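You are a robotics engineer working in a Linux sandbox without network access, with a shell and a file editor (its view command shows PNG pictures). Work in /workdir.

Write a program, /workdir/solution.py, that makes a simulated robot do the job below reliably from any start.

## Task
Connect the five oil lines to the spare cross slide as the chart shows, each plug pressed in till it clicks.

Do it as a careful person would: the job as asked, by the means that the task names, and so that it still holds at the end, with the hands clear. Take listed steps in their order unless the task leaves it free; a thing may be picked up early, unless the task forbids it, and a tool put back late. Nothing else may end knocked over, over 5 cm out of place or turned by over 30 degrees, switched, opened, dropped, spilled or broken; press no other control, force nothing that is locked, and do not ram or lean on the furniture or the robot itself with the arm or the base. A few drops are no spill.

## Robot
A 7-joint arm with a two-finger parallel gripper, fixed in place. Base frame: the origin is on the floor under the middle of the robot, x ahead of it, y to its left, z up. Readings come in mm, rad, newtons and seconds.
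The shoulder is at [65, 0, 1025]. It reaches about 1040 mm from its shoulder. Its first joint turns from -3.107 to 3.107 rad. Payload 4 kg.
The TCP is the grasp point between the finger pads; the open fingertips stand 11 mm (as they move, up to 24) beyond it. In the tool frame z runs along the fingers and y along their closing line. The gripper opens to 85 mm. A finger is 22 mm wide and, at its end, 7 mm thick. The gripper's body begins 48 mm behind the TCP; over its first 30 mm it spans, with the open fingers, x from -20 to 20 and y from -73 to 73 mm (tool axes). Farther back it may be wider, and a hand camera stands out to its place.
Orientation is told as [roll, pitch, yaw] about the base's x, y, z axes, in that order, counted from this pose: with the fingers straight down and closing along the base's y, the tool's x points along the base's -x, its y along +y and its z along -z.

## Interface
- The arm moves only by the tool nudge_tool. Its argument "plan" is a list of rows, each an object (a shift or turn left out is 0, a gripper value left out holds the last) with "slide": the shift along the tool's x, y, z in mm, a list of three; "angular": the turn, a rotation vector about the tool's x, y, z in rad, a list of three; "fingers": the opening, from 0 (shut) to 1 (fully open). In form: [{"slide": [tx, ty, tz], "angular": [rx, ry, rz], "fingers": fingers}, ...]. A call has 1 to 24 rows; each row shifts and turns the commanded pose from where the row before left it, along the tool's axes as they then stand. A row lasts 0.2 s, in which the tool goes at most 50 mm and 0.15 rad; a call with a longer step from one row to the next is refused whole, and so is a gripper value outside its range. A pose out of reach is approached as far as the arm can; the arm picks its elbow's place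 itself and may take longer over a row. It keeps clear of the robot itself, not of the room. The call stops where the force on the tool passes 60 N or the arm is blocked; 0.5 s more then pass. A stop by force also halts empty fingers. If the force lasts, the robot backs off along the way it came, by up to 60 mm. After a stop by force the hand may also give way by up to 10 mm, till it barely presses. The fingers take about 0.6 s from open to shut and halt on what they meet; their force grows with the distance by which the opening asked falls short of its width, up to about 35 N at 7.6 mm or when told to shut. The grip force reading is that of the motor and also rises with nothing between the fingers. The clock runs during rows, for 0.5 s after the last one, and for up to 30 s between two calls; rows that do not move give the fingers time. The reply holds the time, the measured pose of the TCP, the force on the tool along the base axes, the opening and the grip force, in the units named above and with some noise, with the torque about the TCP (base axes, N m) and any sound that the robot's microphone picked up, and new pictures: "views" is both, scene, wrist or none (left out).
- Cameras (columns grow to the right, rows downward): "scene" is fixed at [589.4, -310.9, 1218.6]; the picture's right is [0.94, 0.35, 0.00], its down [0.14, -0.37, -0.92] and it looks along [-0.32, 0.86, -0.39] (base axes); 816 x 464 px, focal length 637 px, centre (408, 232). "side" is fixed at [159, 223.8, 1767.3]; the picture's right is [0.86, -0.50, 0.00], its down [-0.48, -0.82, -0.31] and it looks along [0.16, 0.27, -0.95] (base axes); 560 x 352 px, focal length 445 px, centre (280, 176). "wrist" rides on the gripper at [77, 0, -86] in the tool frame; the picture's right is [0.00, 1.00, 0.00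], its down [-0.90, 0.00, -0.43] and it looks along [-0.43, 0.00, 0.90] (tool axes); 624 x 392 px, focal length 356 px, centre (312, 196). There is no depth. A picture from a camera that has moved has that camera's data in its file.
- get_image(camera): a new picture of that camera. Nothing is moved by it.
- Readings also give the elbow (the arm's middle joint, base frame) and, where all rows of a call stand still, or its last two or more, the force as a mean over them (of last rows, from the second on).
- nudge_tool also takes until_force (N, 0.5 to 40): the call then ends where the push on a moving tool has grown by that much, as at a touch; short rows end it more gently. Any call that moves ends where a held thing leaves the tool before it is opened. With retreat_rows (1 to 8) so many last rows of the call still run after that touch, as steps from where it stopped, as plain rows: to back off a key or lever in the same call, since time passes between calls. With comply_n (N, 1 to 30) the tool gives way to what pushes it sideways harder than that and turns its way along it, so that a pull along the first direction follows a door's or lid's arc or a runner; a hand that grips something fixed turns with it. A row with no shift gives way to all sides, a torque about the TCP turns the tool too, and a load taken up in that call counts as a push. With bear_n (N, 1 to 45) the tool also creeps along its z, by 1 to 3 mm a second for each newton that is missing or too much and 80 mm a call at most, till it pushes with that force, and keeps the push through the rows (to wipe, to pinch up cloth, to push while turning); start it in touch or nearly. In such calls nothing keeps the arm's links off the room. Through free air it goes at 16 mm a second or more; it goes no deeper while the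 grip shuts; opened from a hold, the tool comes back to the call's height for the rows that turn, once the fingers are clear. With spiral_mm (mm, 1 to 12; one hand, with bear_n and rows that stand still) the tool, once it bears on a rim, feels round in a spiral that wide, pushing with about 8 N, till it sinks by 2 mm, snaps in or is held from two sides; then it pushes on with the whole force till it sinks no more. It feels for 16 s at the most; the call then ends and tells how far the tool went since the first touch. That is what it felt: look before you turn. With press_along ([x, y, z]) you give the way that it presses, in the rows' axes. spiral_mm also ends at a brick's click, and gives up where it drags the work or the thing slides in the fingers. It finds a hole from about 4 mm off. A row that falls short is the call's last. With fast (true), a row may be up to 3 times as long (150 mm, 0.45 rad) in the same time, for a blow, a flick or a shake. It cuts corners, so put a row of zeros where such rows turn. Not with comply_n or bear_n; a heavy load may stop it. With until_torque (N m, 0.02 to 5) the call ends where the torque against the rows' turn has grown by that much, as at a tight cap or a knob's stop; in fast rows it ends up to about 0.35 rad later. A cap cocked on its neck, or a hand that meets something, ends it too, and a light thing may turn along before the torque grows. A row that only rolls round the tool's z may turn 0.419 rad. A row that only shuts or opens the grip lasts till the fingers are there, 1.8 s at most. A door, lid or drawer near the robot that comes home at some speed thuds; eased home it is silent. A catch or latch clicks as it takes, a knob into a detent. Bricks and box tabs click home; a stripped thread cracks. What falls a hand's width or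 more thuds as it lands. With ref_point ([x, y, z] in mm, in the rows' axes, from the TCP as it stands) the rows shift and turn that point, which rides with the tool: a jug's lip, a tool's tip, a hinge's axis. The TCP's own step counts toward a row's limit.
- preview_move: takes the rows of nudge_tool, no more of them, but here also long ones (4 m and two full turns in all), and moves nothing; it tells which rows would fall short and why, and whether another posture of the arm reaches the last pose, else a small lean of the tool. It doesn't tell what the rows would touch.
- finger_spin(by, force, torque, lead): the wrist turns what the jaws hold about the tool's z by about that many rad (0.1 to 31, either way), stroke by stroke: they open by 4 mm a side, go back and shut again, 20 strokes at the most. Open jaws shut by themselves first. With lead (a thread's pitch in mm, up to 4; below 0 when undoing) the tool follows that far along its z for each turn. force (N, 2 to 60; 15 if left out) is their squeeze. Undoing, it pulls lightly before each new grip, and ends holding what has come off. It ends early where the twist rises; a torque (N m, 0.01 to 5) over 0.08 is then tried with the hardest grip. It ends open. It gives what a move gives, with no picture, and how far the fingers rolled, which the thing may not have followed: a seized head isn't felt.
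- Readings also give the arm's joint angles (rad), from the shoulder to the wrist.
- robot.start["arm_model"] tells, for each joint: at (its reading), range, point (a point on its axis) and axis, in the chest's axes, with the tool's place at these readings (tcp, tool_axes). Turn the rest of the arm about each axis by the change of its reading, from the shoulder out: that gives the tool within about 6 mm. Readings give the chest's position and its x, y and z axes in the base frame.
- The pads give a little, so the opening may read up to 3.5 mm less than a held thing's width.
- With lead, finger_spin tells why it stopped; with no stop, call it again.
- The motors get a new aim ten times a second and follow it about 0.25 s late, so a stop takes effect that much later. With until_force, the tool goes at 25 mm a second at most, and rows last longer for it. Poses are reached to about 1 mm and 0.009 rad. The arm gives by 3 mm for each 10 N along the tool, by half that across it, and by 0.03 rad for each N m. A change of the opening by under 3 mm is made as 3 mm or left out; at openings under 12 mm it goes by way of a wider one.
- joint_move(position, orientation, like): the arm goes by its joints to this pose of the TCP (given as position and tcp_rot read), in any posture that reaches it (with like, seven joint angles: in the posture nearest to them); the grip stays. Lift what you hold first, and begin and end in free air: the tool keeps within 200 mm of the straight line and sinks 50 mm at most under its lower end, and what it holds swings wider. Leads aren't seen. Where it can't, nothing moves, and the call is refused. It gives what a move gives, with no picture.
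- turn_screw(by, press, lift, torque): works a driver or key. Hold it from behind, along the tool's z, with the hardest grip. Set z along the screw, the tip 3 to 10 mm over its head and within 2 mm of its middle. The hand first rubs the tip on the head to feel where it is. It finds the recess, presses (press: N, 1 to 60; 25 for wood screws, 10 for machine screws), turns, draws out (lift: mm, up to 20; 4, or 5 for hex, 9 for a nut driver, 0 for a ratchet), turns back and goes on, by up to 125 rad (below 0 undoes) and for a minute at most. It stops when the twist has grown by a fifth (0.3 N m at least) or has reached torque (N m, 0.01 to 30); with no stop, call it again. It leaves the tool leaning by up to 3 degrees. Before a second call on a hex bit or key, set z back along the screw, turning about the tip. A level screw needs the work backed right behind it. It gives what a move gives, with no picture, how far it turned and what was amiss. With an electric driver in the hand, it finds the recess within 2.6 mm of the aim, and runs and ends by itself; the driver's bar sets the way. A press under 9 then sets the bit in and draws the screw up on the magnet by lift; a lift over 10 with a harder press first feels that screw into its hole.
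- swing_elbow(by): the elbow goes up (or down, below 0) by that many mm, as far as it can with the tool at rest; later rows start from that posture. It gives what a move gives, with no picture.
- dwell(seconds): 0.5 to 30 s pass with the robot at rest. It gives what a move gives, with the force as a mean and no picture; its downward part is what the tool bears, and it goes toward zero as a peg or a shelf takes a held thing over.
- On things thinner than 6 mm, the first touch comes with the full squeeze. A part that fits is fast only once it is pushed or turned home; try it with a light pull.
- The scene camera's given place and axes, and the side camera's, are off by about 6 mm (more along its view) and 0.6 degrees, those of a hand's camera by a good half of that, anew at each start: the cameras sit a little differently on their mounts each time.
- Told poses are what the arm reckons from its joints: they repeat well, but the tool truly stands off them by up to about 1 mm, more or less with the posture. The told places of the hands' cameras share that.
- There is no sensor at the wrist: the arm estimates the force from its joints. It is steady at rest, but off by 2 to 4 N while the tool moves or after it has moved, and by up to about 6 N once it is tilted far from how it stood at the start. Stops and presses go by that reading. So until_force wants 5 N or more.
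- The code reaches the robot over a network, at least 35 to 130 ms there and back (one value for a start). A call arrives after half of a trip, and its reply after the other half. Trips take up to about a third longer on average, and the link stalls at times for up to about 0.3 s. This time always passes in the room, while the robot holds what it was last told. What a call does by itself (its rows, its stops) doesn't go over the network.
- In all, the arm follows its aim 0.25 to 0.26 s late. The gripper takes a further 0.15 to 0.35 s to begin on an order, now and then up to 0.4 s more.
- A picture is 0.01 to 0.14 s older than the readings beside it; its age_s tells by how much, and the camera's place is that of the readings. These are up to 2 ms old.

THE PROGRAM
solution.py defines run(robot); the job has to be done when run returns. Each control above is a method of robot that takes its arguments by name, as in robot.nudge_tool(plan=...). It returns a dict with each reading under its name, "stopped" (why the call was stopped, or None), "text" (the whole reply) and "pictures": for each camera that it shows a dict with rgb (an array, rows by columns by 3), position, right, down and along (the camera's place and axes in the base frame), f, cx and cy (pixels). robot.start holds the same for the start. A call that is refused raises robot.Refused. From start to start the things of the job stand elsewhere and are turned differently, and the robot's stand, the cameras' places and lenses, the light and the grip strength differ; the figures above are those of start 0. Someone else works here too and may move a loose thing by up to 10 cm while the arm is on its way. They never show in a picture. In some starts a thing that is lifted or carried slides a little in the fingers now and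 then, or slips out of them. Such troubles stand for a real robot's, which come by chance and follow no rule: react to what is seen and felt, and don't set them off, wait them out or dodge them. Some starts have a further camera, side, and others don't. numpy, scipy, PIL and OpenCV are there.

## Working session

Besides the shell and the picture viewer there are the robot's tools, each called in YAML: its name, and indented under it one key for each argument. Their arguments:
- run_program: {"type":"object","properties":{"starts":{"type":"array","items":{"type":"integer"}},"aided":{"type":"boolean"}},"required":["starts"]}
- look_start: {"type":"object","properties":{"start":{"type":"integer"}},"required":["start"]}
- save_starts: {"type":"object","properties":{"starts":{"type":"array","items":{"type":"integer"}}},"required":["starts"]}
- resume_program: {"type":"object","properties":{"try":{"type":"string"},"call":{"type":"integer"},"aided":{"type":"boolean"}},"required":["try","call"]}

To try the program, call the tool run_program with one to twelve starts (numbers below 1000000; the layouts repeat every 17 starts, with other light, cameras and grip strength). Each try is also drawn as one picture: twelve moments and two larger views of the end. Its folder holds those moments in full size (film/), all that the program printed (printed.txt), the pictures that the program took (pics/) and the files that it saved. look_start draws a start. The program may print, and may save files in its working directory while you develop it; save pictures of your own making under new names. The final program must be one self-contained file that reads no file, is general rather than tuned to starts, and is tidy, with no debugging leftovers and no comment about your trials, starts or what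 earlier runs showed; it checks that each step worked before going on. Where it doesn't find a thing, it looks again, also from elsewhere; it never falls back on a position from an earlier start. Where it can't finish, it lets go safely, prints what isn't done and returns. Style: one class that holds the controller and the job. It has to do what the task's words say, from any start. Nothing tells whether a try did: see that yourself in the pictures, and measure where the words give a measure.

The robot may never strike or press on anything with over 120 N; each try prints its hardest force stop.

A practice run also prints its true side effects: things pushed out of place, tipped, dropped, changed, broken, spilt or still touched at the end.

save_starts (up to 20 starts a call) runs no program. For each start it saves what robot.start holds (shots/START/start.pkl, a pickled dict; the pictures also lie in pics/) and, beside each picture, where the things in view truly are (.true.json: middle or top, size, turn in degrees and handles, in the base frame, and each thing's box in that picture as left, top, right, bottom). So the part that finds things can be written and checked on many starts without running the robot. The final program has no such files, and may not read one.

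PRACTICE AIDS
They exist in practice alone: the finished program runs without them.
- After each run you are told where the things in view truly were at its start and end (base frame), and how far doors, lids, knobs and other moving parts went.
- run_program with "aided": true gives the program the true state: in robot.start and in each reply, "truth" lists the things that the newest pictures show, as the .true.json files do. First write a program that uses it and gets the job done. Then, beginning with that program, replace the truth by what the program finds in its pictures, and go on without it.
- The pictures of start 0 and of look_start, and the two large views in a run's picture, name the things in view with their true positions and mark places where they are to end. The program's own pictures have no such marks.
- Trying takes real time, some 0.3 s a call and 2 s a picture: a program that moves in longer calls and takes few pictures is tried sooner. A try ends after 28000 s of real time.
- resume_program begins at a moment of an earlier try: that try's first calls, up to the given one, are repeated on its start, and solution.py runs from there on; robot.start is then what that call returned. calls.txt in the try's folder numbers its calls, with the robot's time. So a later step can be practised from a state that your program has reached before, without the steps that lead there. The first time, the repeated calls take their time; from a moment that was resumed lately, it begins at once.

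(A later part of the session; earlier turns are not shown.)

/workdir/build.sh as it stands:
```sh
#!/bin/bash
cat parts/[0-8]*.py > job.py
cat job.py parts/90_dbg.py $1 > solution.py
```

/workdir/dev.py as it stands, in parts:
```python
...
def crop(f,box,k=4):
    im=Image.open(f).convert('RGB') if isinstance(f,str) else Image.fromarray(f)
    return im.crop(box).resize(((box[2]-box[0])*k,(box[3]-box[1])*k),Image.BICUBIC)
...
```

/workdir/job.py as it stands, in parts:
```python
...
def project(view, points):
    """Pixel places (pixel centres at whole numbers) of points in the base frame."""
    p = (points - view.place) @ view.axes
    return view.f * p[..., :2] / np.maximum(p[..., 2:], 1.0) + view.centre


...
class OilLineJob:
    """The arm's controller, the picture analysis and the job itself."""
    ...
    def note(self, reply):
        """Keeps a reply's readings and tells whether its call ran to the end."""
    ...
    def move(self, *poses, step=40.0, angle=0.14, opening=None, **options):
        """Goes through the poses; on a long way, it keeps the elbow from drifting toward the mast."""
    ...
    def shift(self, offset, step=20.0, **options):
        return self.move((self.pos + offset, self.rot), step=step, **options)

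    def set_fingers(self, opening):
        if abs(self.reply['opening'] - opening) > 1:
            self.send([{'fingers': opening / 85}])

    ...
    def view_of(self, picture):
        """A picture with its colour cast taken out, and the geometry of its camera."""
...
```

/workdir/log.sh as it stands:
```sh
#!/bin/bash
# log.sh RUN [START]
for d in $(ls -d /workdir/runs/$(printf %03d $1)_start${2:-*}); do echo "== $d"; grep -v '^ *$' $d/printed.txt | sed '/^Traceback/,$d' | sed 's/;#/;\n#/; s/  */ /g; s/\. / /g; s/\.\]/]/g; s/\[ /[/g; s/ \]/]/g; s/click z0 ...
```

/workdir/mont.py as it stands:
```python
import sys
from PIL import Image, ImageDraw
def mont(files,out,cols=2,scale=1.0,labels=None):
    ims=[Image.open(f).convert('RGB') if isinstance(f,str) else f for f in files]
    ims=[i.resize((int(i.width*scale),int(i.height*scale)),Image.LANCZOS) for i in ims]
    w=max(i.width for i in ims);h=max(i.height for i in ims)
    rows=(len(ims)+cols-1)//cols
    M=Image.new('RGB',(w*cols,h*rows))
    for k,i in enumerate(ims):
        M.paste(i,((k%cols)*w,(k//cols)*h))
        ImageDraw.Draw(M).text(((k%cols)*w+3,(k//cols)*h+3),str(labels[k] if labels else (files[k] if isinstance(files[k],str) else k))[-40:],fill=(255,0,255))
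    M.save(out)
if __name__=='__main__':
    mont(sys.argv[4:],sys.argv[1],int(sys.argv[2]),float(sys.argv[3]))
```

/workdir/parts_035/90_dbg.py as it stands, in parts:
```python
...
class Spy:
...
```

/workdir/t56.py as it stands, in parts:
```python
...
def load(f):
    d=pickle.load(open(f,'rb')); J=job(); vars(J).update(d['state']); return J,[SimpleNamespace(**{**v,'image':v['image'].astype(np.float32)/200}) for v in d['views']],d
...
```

View /workdir/tmp/a1.png

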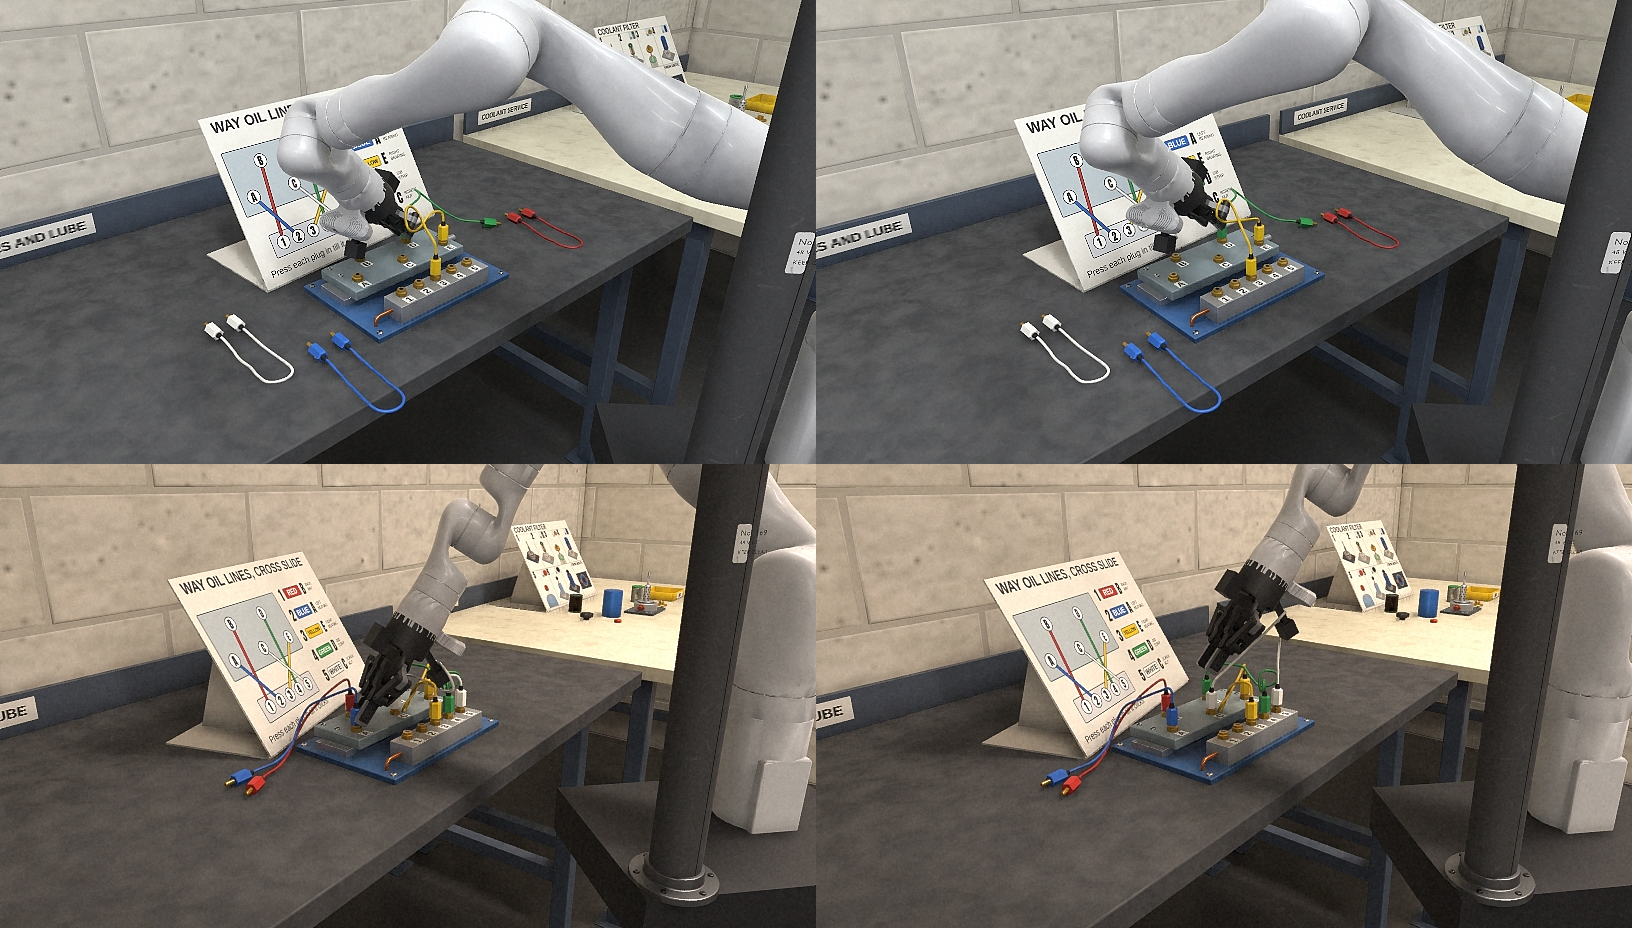

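```bash
cd /workdir && for r in 32 33 34 35; do W=600 ./log.sh $r | grep -E '^==|pick ok|shoulder' | awk '/^==/{s=$2; sub(/.*runs\//,"",s)} /pick ok/{p=$0; sub(/.*tilt/,"tilt",p); sub(/ trail.*/,"",p)} /shoulder/{r=$0; sub(/ taps.* at \[[^]]*\]/,"",r); gsub(/\[[^]]*\] /,"",r); gsub(/eased [-0-9.]* /,"e",r); print s, p, "|", substr(r,1,170)}'; done; cat dv.py | head -50
```

```text
032_start102 tilt 65/1 head -165 |  tilt 1 rim -0.2 press 6.3 z2; ez2; press 9.6 z1; ez1; shoulder 5.6 5.2; DRAWN z2;
032_start102 tilt 65/1 head -165 |  shoulder 9.3 2.9; DRAWN z0; ! 703 nudge_tool pop 
032_start104 tilt 65/-1 head 180 |  tilt 1 rim 0.4 press -1.9 z3; ez3; press 4.7 click z0; ez0; shoulder 3.7 -0.1; left z0
032_start104 tilt 45/1 head -135 |  tilt 1 rim -0.3 press 8.4 z4; ez4; press 5.2 click z-1; ez-1; shoulder 5.2 0.6; left z0
032_start105 tilt 65/1 head -60 |  tilt 5 rim 0.2 press 11.4 z7; ez7; press 2.5 click z0; ez0; shoulder 4.7 -2.0; left z0
032_start105 tilt 65/1 head -45 |  tilt 9 rim -0.9 press 8.0 z4; ez4; press -4.4 [0 0 -0]; eased 0.1; shoulder -7.0 -5.1; DRAWN;
032_start105 tilt 35/1 head 180 |  tilt 1 rim 0.7 press 5.9 z2; ez2; press 7.3 click z2; ez2; shoulder 3.1 4.2; DRAWN z3; ! 782 nudge_tool pop 
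032_start105 tilt 55/1 head 180 |  tilt 2 rim -0.2 press 6.1 z2; ez2; press 4.0 click z-1; ez-1; shoulder 1.6 -0.6; left z0
032_start108 tilt 55/1 head -120 |  tilt 4 rim 0.1 press 5.1 z2; ez2; press -2.4 z-2; ez-2; shoulder -5.5 -5.8; DRAWN z-2;
032_start108 tilt 35/1 head -105 |  tilt 14 rim -0.4 press 8.1 z3; ez4; press -2.1 z-7; ez-7; shoulder -5.4 -5.4; DRAWN z-7; line near socket yellow 102 [3.6 0.7 0.4]
032_start108 tilt 55/-1 head -135 |  tilt 3 rim 1.4 press 8.3 z4; ez4; press 4.5 click z0; ez0; shoulder 4.8 -0.3; left z0
032_start108 tilt 45/1 head -30 |  tilt 3 rim -0.6 press 9.0 z5; ez5; press 4.2 click z0; ez0; shoulder 5.0 -0.2; left z0
032_start111 tilt 45/1 head 165 |  tilt 4 rim 0.8 press 6.3 z4; ez4; press 5.8 click z0; ez0; shoulder 4.9 0.9; left z0
032_start111 tilt 65/1 head -135 |  ez3; shoulder 3.7 4.2; DRAWN z3; ! 683 nudge_tool pop 
032_start111 tilt 55/1 head 15 |  tilt 12 rim 1.0 press 9.8 z9; ez9; press 4.1 click z0; ez0; shoulder 9.9 -0.1; left z0
033_start100 tilt 65/-1 head 165 |  tilt 1 rim -0.1 press 4.3 click z-1; ez0; shoulder -1.7 left z0
033_start100 tilt 45/1 head 150 |  tilt 3 rim 0.5 press 3.9 click z0; ez0; shoulder 0.3 left z0
033_start100 tilt 35/1 head 180 |  tilt 2 rim 0.5 press 3.2 click z0; ez0; shoulder -0.1 left z0
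033_start100 tilt 55/1 head -30 |  tilt 1 rim 1.6 press 4.0 click z0; ez0; shoulder -1.0 left z0
033_start100 tilt 65/1 head -45 |  tilt 2 rim -0.0 press -1.3 click z0; ez0; shoulder 0.2 left z0
033_start100 tilt 35/1 head 150 |  tilt 1 rim 1.1 press 4.1 click z0; ez0; shoulder -2.1 left z0
033_start100 tilt 45/-1 head -105 |  tilt 4 rim -0.2 press 3.0 click z0; ez0; shoulder -1.9 left z0
033_start100 tilt 45/-1 head -30 |  tilt 1 rim 0.0 press 4.0 click z-1; ez0; shoulder -0.9 left z0
033_start100 tilt 45/1 head -135 |  shoulder -1.4 left z0
033_start100 tilt 65/1 head -150 |  tilt 1 rim -0.7 press 3.8 click z0; ez0; shoulder -1.7 left z0
033_start102 tilt 65/1 head -105 |  tilt 1 rim -0.4 press 4.2 click z0; ez0; shoulder -1.0 left z0
033_start102 tilt 75/-1 head -15 |  tilt 6 rim -0.8 press 11.3 z7; ez7; wiggle 8; shoulder 5.2 press 2.9 click z0; ez0; again -1.8; left z0
033_start102 tilt 45/1 head -165 |  tilt 1 rim 1.4 press 3.0 click z0; ez0; shoulder -0.9 left z0
033_start102 tilt 75/-1 head -15 |  tilt 2 rim -1.0 press 4.1 click z0; ez0; shoulder 1.1 left z0
033_start102 tilt 45/-1 head 0 |  tilt 0 rim 2.2 press 3.6 click z0; ez0; shoulder -1.5 left z0
033_start102 tilt 55/1 head -165 |  tilt 1 rim 0.2 press 6.0 z2; ez2; wiggle 8; shoulder 5.0 press 8.0 z1; ez2; again 3.8; DRAWN z2; line near socket yellow 267 [1.2 5.3 31.5]
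033_start102 tilt 55/1 head -165 |  tilt 2 rim 0.2 press 3.7 click z0; ez0; shoulder -1.6 left z0
033_start102 tilt 35/1 head 0 |  tilt 2 rim -0.2 press 4.6 click z0; ez0; shoulder -1.1 left z0
033_start102 tilt 55/1 head -60 |  tilt 2 rim 1.5 press 3.9 click z0; ez0; shoulder -2.3 left z0
033_start102 tilt 65/1 head -120 |  tilt 1 rim 1.6 press 5.2 click z1; ez1; shoulder 3.9 ! 1146 nudge_tool stopped in row 1: the arm was blocked (hand on something outside); the [1.7 1 0.2 2 1.7 1 0.2]
033_start102 tilt 65/1 head -150 |  shoulder 1.0 swing [1.7 1.1 0.2 1.3 -2.2 -1.3 -2.4]
033_start105 tilt 35/1 head 180 |  tilt 4 rim -0.8 press 3.9 click z0; ez0; shoulder 0.3 left z0
033_start105 tilt 75/-1 head -15 |  tilt 1 rim 0.7 press 3.4 click z0; ez0; shoulder 0.2 left z0
033_start105 tilt 35/1 head 180 |  tilt 2 rim -0.2 press 3.4 click z0; ez0; shoulder -1.4 left z0
033_start105 tilt 55/1 head -45 |  tilt 5 rim 2.1 press 3.4 click z0; ez0; shoulder 0.3 left z0
033_start105 tilt 65/-1 head -15 |  tilt 1 rim 0.0 press 3.4 click z-1; ez0; shoulder 0.6 left z0
033_start105 tilt 55/1 head 180 |  tilt 1 rim 0.4 press 3.8 click z0; ez0; shoulder 0.0 left z0
033_start105 tilt 45/-1 head -105 |  tilt 4 rim -0.1 press 3.9 click z0; ez0; shoulder -1.8 left z0
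033_start105 tilt 45/-1 head -45 |  tilt 0 rim -0.3 press 3.8 click z0; ez0; shoulder 0.1 left z0
033_start105 tilt 45/1 head -120 |  tilt 1 rim 0.5 press 4.1 click z0; ez0; shoulder -2.1 left z0
033_start106 tilt 45/1 head -180 |  tilt 1 rim 2.6 press 4.2 click z0; ez0; shoulder -1.0 left z0
033_start106 tilt 55/1 head 165 |  tilt 4 rim 2.1 press 3.6 click z0; ez0; shoulder -0.7 left z0
033_start106 tilt 65/-1 head -180 |  tilt 0 rim 2.1 press -0.1 click z0; ez0; shoulder -0.9 left z0
033_start106 tilt 65/1 head -30 |  tilt 0 rim 0.1 press 4.1 click z0; ez0; shoulder -2.4 left z0
033_start106 tilt 45/-1 head -75 |  tilt 4 rim -1.1 press 0.8 click z-1; ez0; shoulder 1.0 left z0
033_start106 tilt 45/1 head -180 |  tilt 2 rim 0.5 press 3.6 click z0; ez0; shoulder 1.1 left z0
033_start106 tilt 65/1 head -180 |  tilt 9 rim 0.5 press 12.2 z9; ez9; wiggle 9; shoulder -6.8 press -3.6 z1; ez1; again -6.8; DRAWN z2;
033_start106 tilt 35/1 head -180 |  tilt 1 rim 8.2 press 4.1 click z0; ez0; shoulder -0.4 left z0
033_start106 tilt 55/1 head -180 |  tilt 2 rim 1.1 press 4.5 click z0; ez0; shoulder -0.2 left z0
033_start106 tilt 45/1 head -135 |  tilt 2 rim 0.6 press 4.4 click z0; ez0; shoulder 0.4 left z0
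033_start106 tilt 65/1 head -180 |  tilt 1 rim 1.8 press 3.9 click z0; ez0; shoulder -0.6 left z0
033_start108 tilt 55/-1 head 180 |  tilt 0 rim -0.3 press 2.7 click z-1; ez0; shoulder -1.0 left z0
033_start108 tilt 65/1 head -45 |  tilt 1 rim 0.9 press 4.4 click z0; ez0; shoulder -0.7 left z0
033_start108 tilt 45/1 head -165 |  tilt 1 rim 0.9 press 2.7 click z-1; ez0; shoulder 2.0 left z0
033_start108 tilt 55/1 head -45 |  tilt 1 rim 1.6 press 3.3 click z0; ez0; shoulder 0.1 left z0
033_start108 tilt 45/-1 head 0 |  tilt 2 rim 1.0 press 4.0 click z0; ez0; shoulder -1.3 left z0
033_start108 tilt 65/1 head -165 |  tilt 5 rim 1.3 press 2.2 click z0; ez0; shoulder 1.0 left z0
033_start108 tilt 45/-1 head -120 |  tilt 0 rim 0.1 press 3.7 click z0; ez0; shoulder -1.9 left z0
033_start108 tilt 45/-1 head -90 |  tilt 0 rim 1.5 press -1.1 click z0; ez0; shoulder -1.0 left z0
033_start108 tilt 45/1 head -120 |  tilt 2 rim 0.0 press 3.2 click z0; ez0; shoulder 0.6 left z0
033_start108 tilt 55/1 head 180 |  tilt 1 rim 0.9 press 1.2 click z-1; ez0; shoulder -0.1 left z0
033_start111 tilt 45/-1 head -135 |  tilt 2 rim 0.3 press 3.9 click z0; ez0; shoulder -0.7 left z0
033_start111 tilt 45/1 head 150 |  tilt 1 rim -0.2 press 4.0 click z0; ez0; shoulder -1.3 left z0
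033_start111 tilt 45/1 head 165 |  tilt 4 rim 0.8 press 3.8 click z0; ez0; shoulder 0.8 left z0
033_start111 tilt 55/1 head -15 |  tilt 2 rim -0.8 press 3.5 click z0; ez0; shoulder -0.3 left z0
033_start111 tilt 85/-1 head -30 |  tilt 3 rim 0.7 press 6.1 z2; ez2; wiggle 9; shoulder 2.1 press 5.8 click z2; ez3; again 2.4; left z3
033_start111 tilt 45/1 head 165 |  tilt 2 rim 0.4 press 3.8 click z0; ez0; shoulder -1.2 left z0
033_start111 tilt 45/-1 head -105 |  tilt 1 rim -0.2 press 2.4 click z0; ez0; shoulder 0.4 left z0
033_start111 tilt 65/-1 head -165 |  shoulder -1.2 swing [1.5 1.1 0 1.3 0.9 1.5 -2.5]
033_start111 tilt 65/1 head -135 |  shoulder -6.7 left
033_start111 tilt 85/-1 head -165 |  shoulder 0.7 left z0
033_start111 tilt 45/1 head 0 |  tilt 0 rim -0.1 press 4.2 click z0; ez0; shoulder 10.5 ! 1611 nudge_tool stopped in row 1: the force on the tool passed its limit at 60 N (the 
033_start82 tilt 45/1 head -180 |  tilt 2 rim 0.0 press 4.0 click z0; ez0; shoulder -1.5 left z0
033_start82 tilt 45/1 head -45 |  tilt 4 rim -1.2 press 3.3 click z0; ez0; shoulder -0.2 left z0
033_start82 tilt 45/1 head -165 |  tilt 4 rim 0.4 press 3.3 click z0; ez0; shoulder 0.0 left z0
033_start82 tilt 65/-1 head -30 |  tilt 1 rim 0.8 press 3.9 click z-1; ez0; shoulder -2.9 left z0
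033_start82 tilt 55/1 head -165 |  tilt 1 rim -0.4 press 4.2 click z0; ez0; shoulder -2.0 left z0
033_start82 tilt 35/1 head -165 |  tilt 0 rim 0.4 press 4.0 click z0; ez0; shoulder -2.5 left z0
033_start82 tilt 45/-1 head -90 |  tilt 0 rim 0.9 press 4.2 click z0; ez0; shoulder -3.0 left z0
033_start82 tilt 85/-1 head -120 |  tilt 1 rim -0.8 press 4.2 click z0; ez0; shoulder -2.2 ! 1061 nudge_tool SHORT [1.2 1.4 -0.6 2 2 2 -3.1]
033_start82 tilt 85/-1 head -150 |  shoulder -1.9 swing [1.7 1.3 0.2 1.3 1.1 1.5 -2.6]
033_start82 tilt 45/1 head 0 |  tilt 0 rim 1.0 press 4.0 click z0; ez0; shoulder -2.5 left z0
033_start94 tilt 45/1 head -135 |  shoulder -1.3 swing [1.6 0.8 0.9 2.1 -0.8 -0.1 2.9]
033_start94 tilt 35/1 head 150 |  tilt 3 rim 1.1 press 3.6 click z0; ez0; shoulder -0.8 left z0
033_start94 tilt 45/1 head 165 |  tilt 1 rim 0.7 press 3.8 click z0; ez0; shoulder -1.7 left z0
033_start94 tilt 65/1 head -30 |  tilt 1 rim 0.8 press 4.2 click z0; ez0; shoulder -1.0 left z0
033_start94 tilt 65/-1 head -15 |  tilt 0 rim -0.4 press 4.0 click z0; ez0; shoulder -2.2 left z0
033_start94 tilt 45/1 head 165 |  tilt 2 rim 0.8 press 4.3 click z0; ez0; shoulder -2.0 left z0
033_start94 tilt 55/1 head 15 |  tilt 1 rim 0.2 press 3.6 click z0; ez0; shoulder -2.2 left z0
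033_start94 tilt 55/-1 head -135 |  shoulder 0.6 left z0
033_start94 tilt 75/-1 head -165 |  tilt 2 rim 1.0 press 4.3 click z0; ez0; shoulder 0.4 left z0
033_start94 tilt 65/1 head -135 |  tilt 0 rim -0.1 press 4.4 click z0; ez0; shoulder -1.4 left z0
034_start120 tilt 55/-1 head 180 |  tilt 0 rim 0.6 0.2 7.5 press -3.8 click z0; ez0; shoulder -0.1 left z0
034_start121 tilt 55/-1 head -165 |  tilt 2 rim 0.1 0.0 7.6 press 1.3 click z0; ez0; shoulder 0.5 left z0
034_start121 tilt 65/1 head -165 |  tilt 4 rim 0.0 press 8.4 z4; ez4; shoulder 5.1 press 6.6 click z1; ez1; again 1.4; left z1
034_start121 tilt 35/-1 head -120 |  tilt 4 rim 0.8 press 0.1 click z0; ez0; shoulder 0.8 left z0
034_start124 tilt 45/1 head -15 |  tilt 4 rim -0.2 press 7.8 z4; ez4; shoulder 3.1 press 3.6 click z0; ez0; again -1.3; left z0
034_start127 tilt 65/1 head -30 |  tilt 7 rim 1.4 press 11.3 z7; ez7; shoulder 4.1 press 1.8 click z0; ez0; again -2.6; left z0
034_start127 tilt 65/1 head -30 |  tilt 1 rim 1.0 press 0.1 z2; ez2; shoulder 2.1 press 4.4 click z0; ez0; again 1.6; DRAWN z2; ! 401 nudge_tool pop 
034_start127 tilt 65/1 head -30 |  tilt 1 rim 0.7 press 6.2 z2; ez2; shoulder 2.9 press 6.6 click z1; ez2; again 2.0; DRAWN z2; ! 523 nudge_tool pop 
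034_start127 tilt 55/1 head -135 |  tilt 5 rim 6.2 press 9.5 z8; ez8; shoulder 6.4 press 5.8 click z0; ez1; again 4.4; left z3
034_start130 tilt 55/1 head -45 |  tilt 6 rim 0.4 0.6 4.9 press 11.4 z8; ez8; shoulder 8.5 press 4.2 click z0; ez0; again -0.5; left z0
034_start131 tilt 85/-1 head -120 |  tilt 1 rim 0.0 -0.1 4.6 press 10.5 z6; ez6; shoulder 6.6 press 5.1 click z0; ez0; again 0.0; ! 801 nudge_tool SHORT [1.2 1.4 -0.6 2 2 2 -3.1]
034_start131 tilt 45/1 head -165 |  tilt 1 rim -0.6 press -0.2 z4; ez4; shoulder 3.8 press 4.4 click z0; ez0; again -0.4; left z0
034_start132 tilt 35/1 head -60 |  tilt 5 rim 0.6 press 1.2 click z-1; ez0; shoulder -0.5 left z0
034_start135 tilt 65/1 head -45 |  tilt 1 rim 1.1 press 1.6 click z0; ez0; shoulder 0.3 left z0
035_start136 tilt 65/1 head -105 |  tilt 2 rim 0.6 press 1.6 click z0; ez0; shoulder 0.1 left z0
035_start136 tilt 55/1 head -45 |  tilt 10 rim 0.8 -0.1 5.0 press 1.0 click z0; ez0; shoulder -0.6 left z0
035_start136 tilt 35/1 head 0 |  tilt 1 rim 0.6 press -4.0 click z0; ez0; shoulder 2.2 DRAWN z0; ! 688 nudge_tool stopped in row 8: the arm was blocked; the commanded pose is now the m [0.8 1 -0.1 1 -0.
035_start136 tilt 45/1 head -60 |  tilt 0 rim 0.2 press -1.3 z3; ez3; shoulder 5.1 press 5.5 click z-1; ez-1; press 5.5 z-1; ez-1; again 0.9; left z0
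035_start137 tilt 55/-1 head 180 |  tilt 2 rim 0.1 press 7.4 z4; ez3; shoulder 2.2 press 3.2 click z0; ez0; press 3.0 z0; ez0; again -1.6; left z0
035_start137 tilt 45/1 head -45 |  tilt 4 rim 0.1 press 11.7 z7; ez7; shoulder 5.7 press 3.9 click z0; ez0; press 3.4 z-1; ez0; again -1.1; left z0
035_start140 tilt 45/1 head -150 |  tilt 5 rim 0.3 0.0 4.2 press 12.5 z9; ez9; shoulder -5.1 press -2.1 [0 -0 -0]; eased 0.0; press -4.8 [-1 0 0]; eased 0.0; again -6.2; DRAWN;
035_start140 tilt 45/1 head -150 |  tilt 4 rim 0.2 -0.2 4.7 press 8.7 z5; ez5; shoulder 2.8 press 2.3 click z0; ez0; press 2.3 z-1; ez-1; again -2.2; left z0
035_start140 tilt 45/-1 head -75 |  tilt 6 rim 0.2 0.4 4.9 press 12.2 z8; ez8; shoulder 7.0 press 4.7 click z0; ez0; press 4.7 z0; ez0; again -0.1; left z0
035_start140 tilt 45/-1 head -120 |  tilt 1 rim -0.0 press 8.2 z4; ez4; shoulder 4.4 press 4.9 click z0; ez0; press 4.9 z0; ez0; again 0.2; left z0
035_start144 tilt 65/1 head -30 |  tilt 0 rim 1.2 press -1.7 z4; ez4; shoulder 2.7 press 3.3 click z0; ez0; press 3.2 z0; ez0; again -1.7; left z0
035_start144 tilt 65/1 head -165 |  tilt 7 rim 0.4 0.0 4.2 press 2.0 click z0; ez0; shoulder -0.1 left z0
035_start145 tilt 45/-1 head -30 |  tilt 7 rim 1.7 press 12.1 z8; ez8; shoulder 5.6 press 3.9 click z0; ez0; press 3.8 z0; ez0; again -1.0; left z0
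035_start146 tilt 45/1 head -60 |  tilt 4 rim -0.1 press 8.7 z4; ez4; shoulder 4.9 press 4.9 click z0; ez0; press 4.5 z0; ez0; again 0.0; left z0
035_start146 tilt 45/-1 head -75 |  tilt 1 rim 1.2 press -0.4 z4; ez4; shoulder 4.3 press 4.9 click z-1; ez0; press 4.8 z-1; ez0; again 0.3; left z0
035_start146 tilt 45/-1 head -105 |  tilt 1 rim 1.5 press -0.3 click z0; ez0; shoulder 1.7 left z0
035_start147 tilt 35/1 head -60 |  tilt 4 rim 0.3 press -1.5 z4; ez3; shoulder 4.2 press 5.0 click z0; ez0; press 4.9 z0; ez0; again 0.2; left z0
035_start147 tilt 45/1 head 180 |  tilt 1 rim 1.8 0.0 4.4 press 0.5 click z0; ez0; shoulder 0.8 left z0
035_start147 tilt 45/-1 head -120 |  shoulder 2.2 press 3.0 click z0; ez0; press 3.0 z-1; ez-1; again -1.6; left z0
035_start148 tilt 45/1 head -45 |  tilt 5 rim -1.3 0.1 4.8 press 11.2 z7; ez7; shoulder 5.4 ! 187 nudge_tool snap stopped in row 1: the force on the tool passed its limit at 60 N (the 
035_start148 tilt 55/1 head -45 |  tilt 1 rim -0.6 press 8.4 z4; ez4; shoulder 2.7 press 2.5 click z0; ez0; press 2.3 z0; ez0; again -2.0; left z0
035_start150 tilt 35/1 head -165 |  tilt 1 rim 1.5 0.4 7.9 press -2.6 z3; ez3; shoulder 2.7 press 3.6 click z0; ez0; press 3.7 z-1; ez-1; again -1.1; left z0
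035_start150 tilt 45/-1 head -90 |  tilt 3 rim -0.0 press 8.4 z4; ez4; shoulder 7.0 press 6.7 click z0; ez0; press 6.6 z0; ez0; again 1.8; left z0
035_start151 tilt 65/-1 head 165 |  tilt 1 rim 1.0 press -0.9 z3; ez3; shoulder 3.0 press 3.9 click z0; ez0; press 3.7 z-1; ez-1; again -1.1; left z0
import pickle,glob,os,sys,json,time
from PIL import Image
from mont import mont
exec(open('job.py').read())
np.set_printoptions(suppress=True,linewidth=170,precision=2)
START=pickle.load(open('shots/0/start.pkl','rb'))
def job(d=None):
    J=OilLineJob(SimpleNamespace(start=START))
    if d: J.origin=d['origin']; J.plate_axes=d['axes']; J.mount_error=d['mount']
    return J
def surveys():
    for f in sorted(glob.glob('runs/01[34]_*/survey.pkl')):
        d=pickle.load(open(f,'rb')); J=job(d)
        for v in d['views']: v['view']=J.remounted(J.view_of(v['pic']),J.mount_error)
        d['name']=f.split('/')[1]; yield J,d
def true_plugs(truth,colour):
    return [(np.array(t['centre'],float),level(np.radians(t['yaw']+90.))) for t in truth if t['name']==colour+' plug']
def u8(im): return (np.clip(im,0,1)*255).astype(np.uint8)
def zoom(view,P,r=40,k=3):
    c=project(view,P).round().astype(int); im=Image.fromarray(u8(view.image)).crop((c[0]-r,c[1]-r,c[0]+r,c[1]+r)); return im.resize((2*r*k,2*r*k),Image.BICUBIC)
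def overlay(view,plugs,P,r=60,k=3,maps=None,pts=None):
    c=project(view,P).round().astype(int)
    img=view.image if maps is None else np.dstack([maps[...,0],maps[...,1],view.image.mean(2)*.6])
    im=np.array(Image.fromarray(u8(img)).crop((c[0]-r,c[1]-r,c[0]+r,c[1]+r)).resize((int(2*r*k),int(2*r*k)),Image.BICUBIC))
    f=lambda X:tuple((((project(view,X)-c+r+.5)*k-.5)).round().astype(int).tolist())
    for X in (pts if pts is not None else []): cv2.circle(im,f(X),0,(0,255,255),-1)
    for p in plugs:
        n=unit(np.cross(p.stem,p.centre-view.place)); Q=[p.centre+a*p.stem+b*n for a,b in((-22,0),(-14,0),(-14,8.8),(14,8.8),(14,3),(27,3),(27,-3),(14,-3),(14,-8.8),(-14,-8.8),(-14,0))]
        cv2.polylines(im,[np.array([f(q) for q in Q])],False,(255,0,255),1); cv2.putText(im,f'{100*p.score:.0f}',f(p.centre),0,.4,(0,255,255))
    return Image.fromarray(im)
if os.path.exists('tmp/m1.png'): os.remove('tmp/m1.png')
CHART={'red': '1B', 'blue': '2A', 'yellow': '3E', 'green': '4D', 'white': '5C'}
dd=lambda a: round(np.degrees(wrap(a+np.pi/4)))
def rundir(n,start=None): return sorted(glob.glob(f'runs/{n:03d}_start{"*" if start is None else start}'))[0]
def scene(n,call,start=None):
    d=pickle.load(open(f'{rundir(n,start)}/scene_{call}.pkl','rb')); J=job(); vars(J).update(d['state'])
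    views=[SimpleNamespace(**{**v,'image':v['image'].astype(np.float32)/200}) for v in d['views']]; it=iter(views)
    J.look=lambda *a,**k: next(it)
    return J,J.inspect(d['colour'],d['near'],d['anchor']),d
def pics(run,start):
    """wrist views of a run as (name, view)"""
    J=job(); st=sorted(glob.glob(f'{rundir(run,start)}/state_*.pkl'),key=lambda f:int(f.split('_')[-1][:-4])); vars(J).update(pickle.load(open(st[-1],'rb'))); out=[]
    for f in sorted(glob.glob(f'{rundir(run,start)}/pics/*_wrist.png')):
        m=json.load(open(f[:-3]+'json')); m=m.get('camera',m) if isinstance(m.get('camera'),dict) else m
        out.append((f.split('/')[-1][:3],f,m))
    return J,out
def load_view(J,f,m): return J.remounted(J.view_of({**m,'rgb':np.array(Image.open(f).convert('RGB'))}),J.mount_error)
def grid(ims,cols,path='tmp/m1.png'):
    w=max(i.width for i in ims); h=max(i.height for i in ims); im=Image.new('RGB',(w*cols,h*((len(ims)+cols-1)//cols)))
    for n,i in enumerate(ims): im.paste(i,(n%cols*w,n//cols*h))
```

```bash
cd /workdir && python - <<'EOF'
from PIL import Image
ims=[Image.open(f'runs/035_start150/pics/{n}_scene.png').crop((330,150,500,290)).resize((680,560),Image.BICUBIC) for n in (268,271)]
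import glob
fs=sorted(glob.glob('runs/035_start150/pics/*_wrist.png'),key=lambda f:int(f.split('/')[-1].split('_')[0]))
print([f.split('/')[-1] for f in fs if 240<int(f.split('/')[-1].split('_')[0])<310])
w=[Image.open(f) for f in fs if 268<int(f.split('/')[-1].split('_')[0])<310][:2]
G=Image.new('RGB',(1360,560+392))
for k,i in enumerate(ims): G.paste(i,(k*680,0))
for k,i in enumerate(w): G.paste(i,(k*680,560))
G.save('tmp/a1.png')
EOF
```

```text
['277_wrist.png', '284_wrist.png', '290_wrist.png', '296_wrist.png', '303_wrist.png', '308_wrist.png']
```

View /workdir/tmp/a1.png

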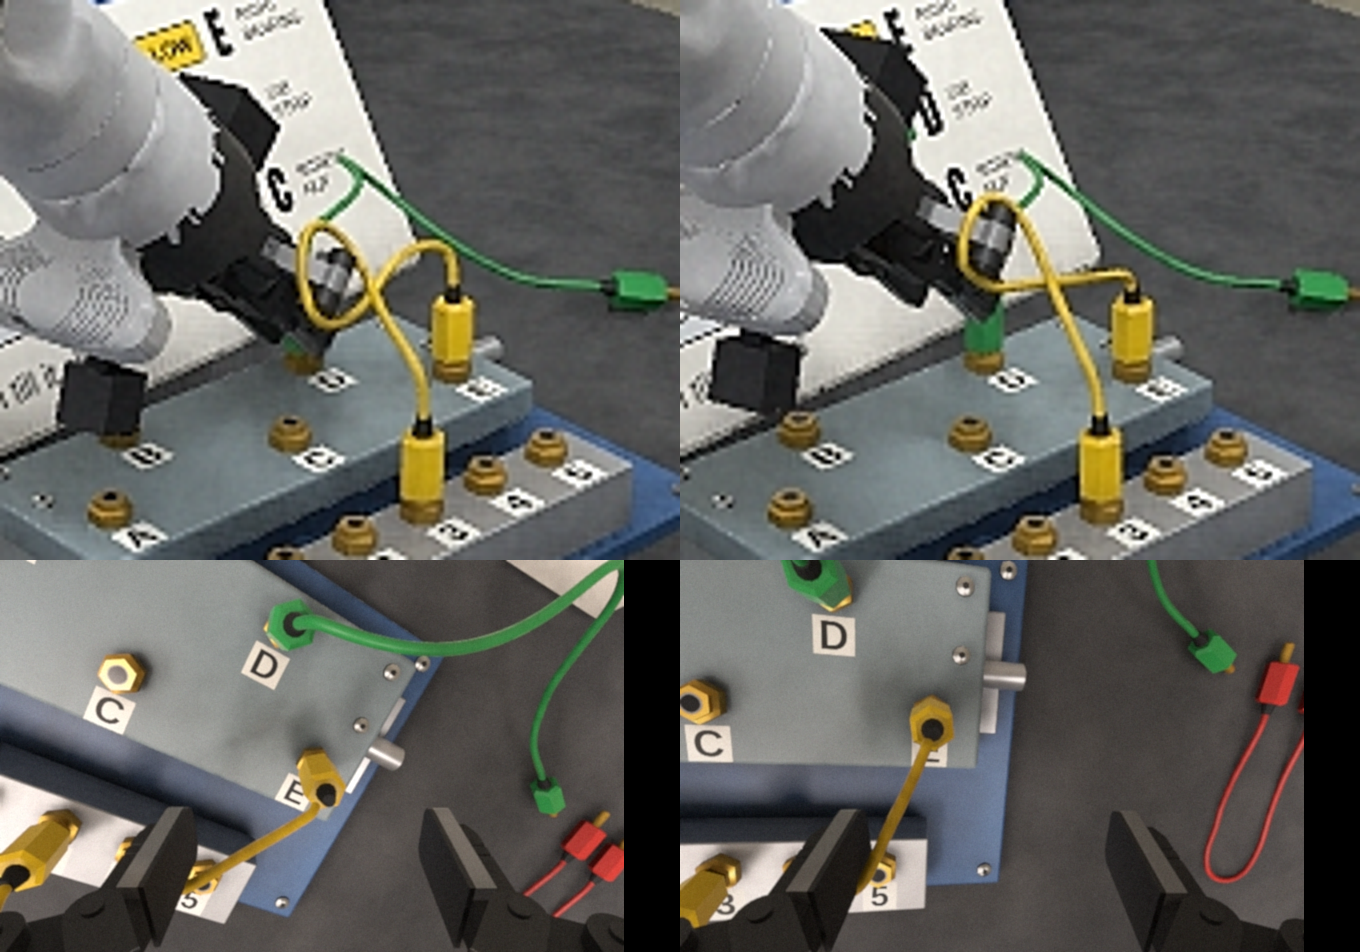

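```bash
cd /workdir && sed -n 264,273p runs/035_start150/calls.txt; sed -n 866,876p runs/035_start144/calls.txt; ls runs/035_start150/state_*; cat > e20.py <<'EOF'
def resumed(robot, path):
    np.set_printoptions(suppress=True, precision=1, linewidth=170)
    J = OilLineJob.__new__(Dbg); J.robot = Spy(robot); J.clicked = False; J.note(robot.start); J.random = np.random.default_rng(0)
    vars(J).update(pickle.load(open(path, 'rb'))); return J
def run(robot):
    J = resumed(robot, '/workdir/runs/035_start150/state_159.pkl'); print(J.pos)
    p0, r0 = J.pos, J.rot
    shot = lambda tag: (robot.get_image(camera='scene'), print(tag, (J.pos - p0).round(), J.force.round(), str(J.reply['stopped'])[:50]))
    J.set_fingers(26); shot('open')
    ok = J.shift(-100 * J.rot[:, 2], step=5.0, until_force=6); shot('back')
    if not ok:
        J.move((p0 - 25 * r0[:, 2], r0), step=5.0, until_force=9); shot('in')
        J.set_fingers(10); shot('shut')
        ok = J.shift(-100 * J.rot[:, 2], step=5.0, until_force=6); shot('back2')
EOF
./build.sh e20.py
```

```text
264 399.6 s joint_move
265 403.6 s joint_move
266 406.3 s nudge_tool
267 406.4 s get_image
268 408.9 s nudge_tool
269 413.1 s joint_move
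270 414.3 s nudge_tool
271 414.3 s get_image
272 420.1 s nudge_tool
273 426.4 s joint_move
866 1245.3 s preview_move
867 1247.5 s nudge_tool
868 1247.5 s get_image
869 1247.6 s preview_move
870 1249.3 s nudge_tool
871 1249.4 s get_image
872 1249.5 s preview_move
873 1251.4 s nudge_tool
874 1251.4 s get_image
875 1252.5 s preview_move
876 1254.9 s nudge_tool
runs/035_start150/state_1009.pkl
runs/035_start150/state_1106.pkl
runs/035_start150/state_1118.pkl
runs/035_start150/state_1130.pkl
runs/035_start150/state_1142.pkl
runs/035_start150/state_1169.pkl
runs/035_start150/state_1180.pkl
runs/035_start150/state_1244.pkl
runs/035_start150/state_1252.pkl
runs/035_start150/state_1276.pkl
runs/035_start150/state_1287.pkl
runs/035_start150/state_1311.pkl
runs/035_start150/state_1319.pkl
runs/035_start150/state_1343.pkl
runs/035_start150/state_1354.pkl
runs/035_start150/state_1378.pkl
runs/035_start150/state_1387.pkl
runs/035_start150/state_1408.pkl
runs/035_start150/state_1416.pkl
runs/035_start150/state_1440.pkl
runs/035_start150/state_1448.pkl
runs/035_start150/state_146.pkl
runs/035_start150/state_1472.pkl
runs/035_start150/state_1480.pkl
runs/035_start150/state_1502.pkl
runs/035_start150/state_1510.pkl
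runs/035_start150/state_1534.pkl
runs/035_start150/state_1545.pkl
runs/035_start150/state_159.pkl
runs/035_start150/state_224.pkl
runs/035_start150/state_242.pkl
runs/035_start150/state_25.pkl
runs/035_start150/state_307.pkl
runs/035_start150/state_318.pkl
runs/035_start150/state_380.pkl
runs/035_start150/state_390.pkl
runs/035_start150/state_451.pkl
runs/035_start150/state_464.pkl
runs/035_start150/state_496.pkl
runs/035_start150/state_509.pkl
runs/035_start150/state_586.pkl
runs/035_start150/state_599.pkl
runs/035_start150/state_772.pkl
runs/035_start150/state_783.pkl
runs/035_start150/state_85.pkl
runs/035_start150/state_894.pkl
runs/035_start150/state_905.pkl
runs/035_start150/state_929.pkl
runs/035_start150/state_940.pkl
runs/035_start150/state_999.pkl
```

resume_program:
  try: "035_start150"
  call: 268
  aided: true

```text
start 150: the program ran to its end; ended at 418 s after 5 calls; force stops 1, the hardest at 69 N; side effects: ol yellow line is still touched; picture: runs/036_start150/film.png
truly, at the start (base frame, mm): red oil line middle [649.0, 199.0, 743.0]; red plug middle [711.0, 273.0, 748.0], turned -52.0 degrees; red plug middle [736.0, 241.0, 748.0], turned -52.0 degrees; blue oil line middle [184.0, 511.0, 743.0]; blue plug middle [240.0, 590.0, 748.0], turned -47.0 degrees; blue plug middle [267.0, 561.0, 748.0], turned -47.0 degrees; yellow oil line middle [528.0, 299.0, 743.0]; yellow plug middle [612.0, 350.0, 748.0], turned -76.0 degrees; yellow plug middle [622.0, 312.0, 748.0], turned -76.0 degrees; green oil line middle [208.0, 756.0, 743.0]; green plug middle [207.0, 854.0, 748.0], turned -12.0 degrees; green plug middle [246.0, 843.0, 748.0], turned -9.0 degrees; white oil line middle [228.0, 672.0, 743.0]; white plug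 middle [281.0, 754.0, 748.0], turned -43.0 degrees; white plug middle [304.0, 728.0, 748.0], turned -43.0 degrees
truly, at the end (base frame, mm): red oil line middle [649.0, 199.0, 743.0]; red plug middle [711.0, 273.0, 748.0], turned -51.0 degrees; red plug middle [736.0, 241.0, 748.0], turned -52.0 degrees; blue oil line middle [184.0, 511.0, 743.0]; blue plug middle [240.0, 590.0, 748.0], turned -47.0 degrees; blue plug middle [267.0, 561.0, 748.0], turned -47.0 degrees; yellow oil line middle [430.0, 222.0, 1199.0]; yellow plug middle [403.0, 230.0, 1117.0], turned 123.0 degrees; yellow plug middle [480.0, 208.0, 1106.0], turned -9.0 degrees; green oil line middle [620.0, 438.0, 812.0]; green plug middle [682.0, 322.0, 750.0], turned -148.0 degrees; green plug middle [528.0, 482.0, 801.0], turned 90.0 degrees; white oil line middle [228.0, 672.0, 743.0]; white plug middle [281.0, 754.0, 748.0], turned -43.0 degrees; white plug middle [304.0, 728.0, 748.0], turned -43.0 degrees
[ 539.3  270.  1132.6]
open [ 0.  0. -0.] [-0. -0. -0.] None
back [-63. -49.  61.] [-0.  1. -1.] None
```

```bash
cd /workdir && grep -v preview runs/035_start150/calls.txt | sed -n 218,227p; echo; grep -v preview runs/035_start144/calls.txt | sed -n 769,778p; head -3 runs/035_start144/calls.txt
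```

```text
231 348.2 s nudge_tool
232 348.3 s get_image
233 349.5 s nudge_tool
234 349.5 s get_image
235 350.7 s nudge_tool
236 352.9 s nudge_tool
237 353.0 s get_image
238 354.5 s nudge_tool
239 357.2 s joint_move
240 358.7 s nudge_tool

813 1146.6 s nudge_tool
814 1146.7 s get_image
815 1148.0 s nudge_tool
816 1148.0 s get_image
817 1150.0 s nudge_tool
818 1151.6 s nudge_tool
819 1151.7 s get_image
820 1153.5 s nudge_tool
821 1161.4 s joint_move
822 1162.8 s nudge_tool
1 0.1 s preview_move
2 2.3 s nudge_tool
3 4.5 s nudge_tool
```

resume_program:
  try: "035_start150"
  call: 234
  aided: true

```text
start 150: the program ran to its end; ended at 358 s after 11 calls; force stops 0; side effects: ol yellow line is still touched; picture: runs/037_start150/film.png
truly, at the start (base frame, mm): red oil line middle [649.0, 199.0, 743.0]; red plug middle [711.0, 273.0, 748.0], turned -52.0 degrees; red plug middle [736.0, 241.0, 748.0], turned -52.0 degrees; blue oil line middle [184.0, 511.0, 743.0]; blue plug middle [240.0, 590.0, 748.0], turned -47.0 degrees; blue plug middle [267.0, 561.0, 748.0], turned -47.0 degrees; yellow oil line middle [528.0, 299.0, 743.0]; yellow plug middle [612.0, 350.0, 748.0], turned -76.0 degrees; yellow plug middle [622.0, 312.0, 748.0], turned -76.0 degrees; green oil line middle [208.0, 756.0, 743.0]; green plug middle [207.0, 854.0, 748.0], turned -12.0 degrees; green plug middle [246.0, 843.0, 748.0], turned -9.0 degrees; white oil line middle [228.0, 672.0, 743.0]; white plug middle [281.0, 754.0, 748.0], turned -43.0 degrees; white plug middle [304.0, 728.0, 748.0], turned -43.0 degrees
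truly, at the end (base frame, mm): red oil line middle [649.0, 199.0, 743.0]; red plug middle [711.0, 273.0, 748.0], turned -51.0 degrees; red plug middle [736.0, 241.0, 748.0], turned -52.0 degrees; blue oil line middle [184.0, 511.0, 743.0]; blue plug middle [240.0, 590.0, 748.0], turned -47.0 degrees; blue plug middle [267.0, 561.0, 748.0], turned -47.0 degrees; yellow oil line middle [440.0, 456.0, 864.0]; yellow plug middle [399.0, 427.0, 801.0], turned -90.0 degrees; yellow plug middle [522.0, 417.0, 801.0], turned 135.0 degrees; green oil line middle [620.0, 438.0, 811.0]; green plug middle [682.0, 323.0, 750.0], turned -148.0 degrees; green plug middle [528.0, 482.0, 801.0], turned 90.0 degrees; white oil line middle [228.0, 672.0, 743.0]; white plug middle [281.0, 754.0, 748.0], turned -43.0 degrees; white plug middle [304.0, 728.0, 748.0], turned -43.0 degrees; oil line chart middle [626.0, 643.0, 873.0], turned -40.0 degrees
[511.6 491.4 816.3]
open [ 0. -0. -2.] [ 1. -0.  0.] None
   ! 3 nudge_tool  stopped in row 4: the force on the tool changed by as much as was aske  [486.2, 505.1, 845.4] [3.5, -4.6, -2.6] 
back [-25.  14.  29.] [ 4. -5. -3.] stopped in row 4: the force on the tool changed by
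in [-17.  11.  18.] [ 0. -1.  0.] None
shut [-17.  10.  18.] [ 1. -1.  0.] None
   ! 6 nudge_tool  stopped in row 6: the force on the tool changed by as much as was aske  [484.9, 506.3, 846.3] [1.2, -2.3, -2.9] 
back2 [-27.  15.  30.] [ 1. -2. -3.] stopped in row 6: the force on the tool changed by
```

```bash
cd /workdir && cat > e20.py <<'EOF'
def resumed(robot, path):
    np.set_printoptions(suppress=True, precision=1, linewidth=170)
    J = OilLineJob.__new__(Dbg); J.robot = Spy(robot); J.clicked = False; J.note(robot.start); J.random = np.random.default_rng(0)
    vars(J).update(pickle.load(open(path, 'rb'))); return J
def run(robot):
    from PIL import Image
    J = resumed(robot, '/workdir/runs/035_start150/state_159.pkl'); print(J.pos, J.rot)
    p0, r0 = J.pos, J.rot; k = [0]
    def shot(tag):
        ims = []
        for cam in ('scene', 'side', 'wrist'):
            v = J.view_of(robot.get_image(camera=cam)['pictures'][cam]); c = project(v, J.pos).astype(int); r = {'scene': 60, 'side': 45, 'wrist': 150}[cam]
            ims.append(np.array(Image.fromarray((v.image.clip(0, 1) ** .7 * 255).astype(np.uint8)).crop((c[0] - r, c[1] - r, c[0] + r, c[1] + r)).resize((400, 400), Image.BICUBIC)))
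        Image.fromarray(np.concatenate(ims, 0)).save(f'shot{k[0]}.png'); k[0] += 1
        print(tag, (J.pos - p0).round(), J.force.round(), str(J.reply['stopped'])[:50])
    shot('start')
    J.set_fingers(26)
    ok = J.shift(-100 * J.rot[:, 2], step=5.0, until_force=6); shot('back')
    J.move((p0 - 25 * r0[:, 2], r0), step=5.0, until_force=9)
    J.set_fingers(85); shot('wide')
    ok = J.shift(-100 * J.rot[:, 2], step=5.0, until_force=6); shot('back2')
EOF
./build.sh e20.py
```

```text
(no output)
```

resume_program:
  try: "035_start150"
  call: 234

```text
start 150: the program ran to its end; ended at 359 s after 18 calls; force stops 0; side effects: ol yellow line is still touched; picture: runs/038_start150/film.png
truly, at the start (base frame, mm): red oil line middle [649.0, 199.0, 743.0]; red plug middle [711.0, 273.0, 748.0], turned -52.0 degrees; red plug middle [736.0, 241.0, 748.0], turned -52.0 degrees; blue oil line middle [184.0, 511.0, 743.0]; blue plug middle [240.0, 590.0, 748.0], turned -47.0 degrees; blue plug middle [267.0, 561.0, 748.0], turned -47.0 degrees; yellow oil line middle [528.0, 299.0, 743.0]; yellow plug middle [612.0, 350.0, 748.0], turned -76.0 degrees; yellow plug middle [622.0, 312.0, 748.0], turned -76.0 degrees; green oil line middle [208.0, 756.0, 743.0]; green plug middle [207.0, 854.0, 748.0], turned -12.0 degrees; green plug middle [246.0, 843.0, 748.0], turned -9.0 degrees; white oil line middle [228.0, 672.0, 743.0]; white plug middle [281.0, 754.0, 748.0], turned -43.0 degrees; white plug middle [304.0, 728.0, 748.0], turned -43.0 degrees
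truly, at the end (base frame, mm): red oil line middle [649.0, 199.0, 743.0]; red plug middle [711.0, 273.0, 748.0], turned -51.0 degrees; red plug middle [736.0, 241.0, 748.0], turned -52.0 degrees; blue oil line middle [184.0, 511.0, 743.0]; blue plug middle [240.0, 590.0, 748.0], turned -47.0 degrees; blue plug middle [267.0, 561.0, 748.0], turned -47.0 degrees; yellow oil line middle [437.0, 449.0, 864.0]; yellow plug middle [399.0, 427.0, 801.0], turned -90.0 degrees; yellow plug middle [522.0, 417.0, 801.0], turned 135.0 degrees; green oil line middle [620.0, 438.0, 811.0]; green plug middle [682.0, 323.0, 750.0], turned -148.0 degrees; green plug middle [528.0, 482.0, 801.0], turned 90.0 degrees; white oil line middle [228.0, 672.0, 743.0]; white plug middle [281.0, 754.0, 748.0], turned -43.0 degrees; white plug middle [304.0, 728.0, 748.0], turned -43.0 degrees; oil line chart middle [626.0, 643.0, 873.0], turned -40.0 degrees
[511.6 491.4 816.3] [[-0.6  0.5  0.6]
 [ 0.3  0.9 -0.4]
 [-0.7 -0.  -0.7]]
start [0. 0. 0.] [-0. -2.  3.] None
   ! 3 nudge_tool  stopped in row 4: the force on the tool changed by as much as was aske  [485.7, 505.4, 844.6] [3.6, -3.5, -2.1] 
back [-26.  14.  28.] [ 4. -4. -2.] stopped in row 4: the force on the tool changed by
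wide [-13.   7.  17.] [ 5. -3. -3.] None
   ! 6 nudge_tool  stopped in row 3: the force on the tool changed by as much as was aske  [498.9, 498.4, 834.8] [2.5, -2.1, -3.1] 
back2 [-13.   7.  18.] [ 2. -2. -3.] stopped in row 3: the force on the tool changed by
```

```bash
cd /workdir && python - <<'EOF'
from PIL import Image
ims=[Image.open(f'runs/038_start150/shot{k}.png') for k in range(4)]
G=Image.new('RGB',(1600,800))
for k,i in enumerate(ims): G.paste(i.crop((0,0,400,800)),(k*400,0))
G.save('tmp/a1.png')
EOF
```

```text
(no output)
```

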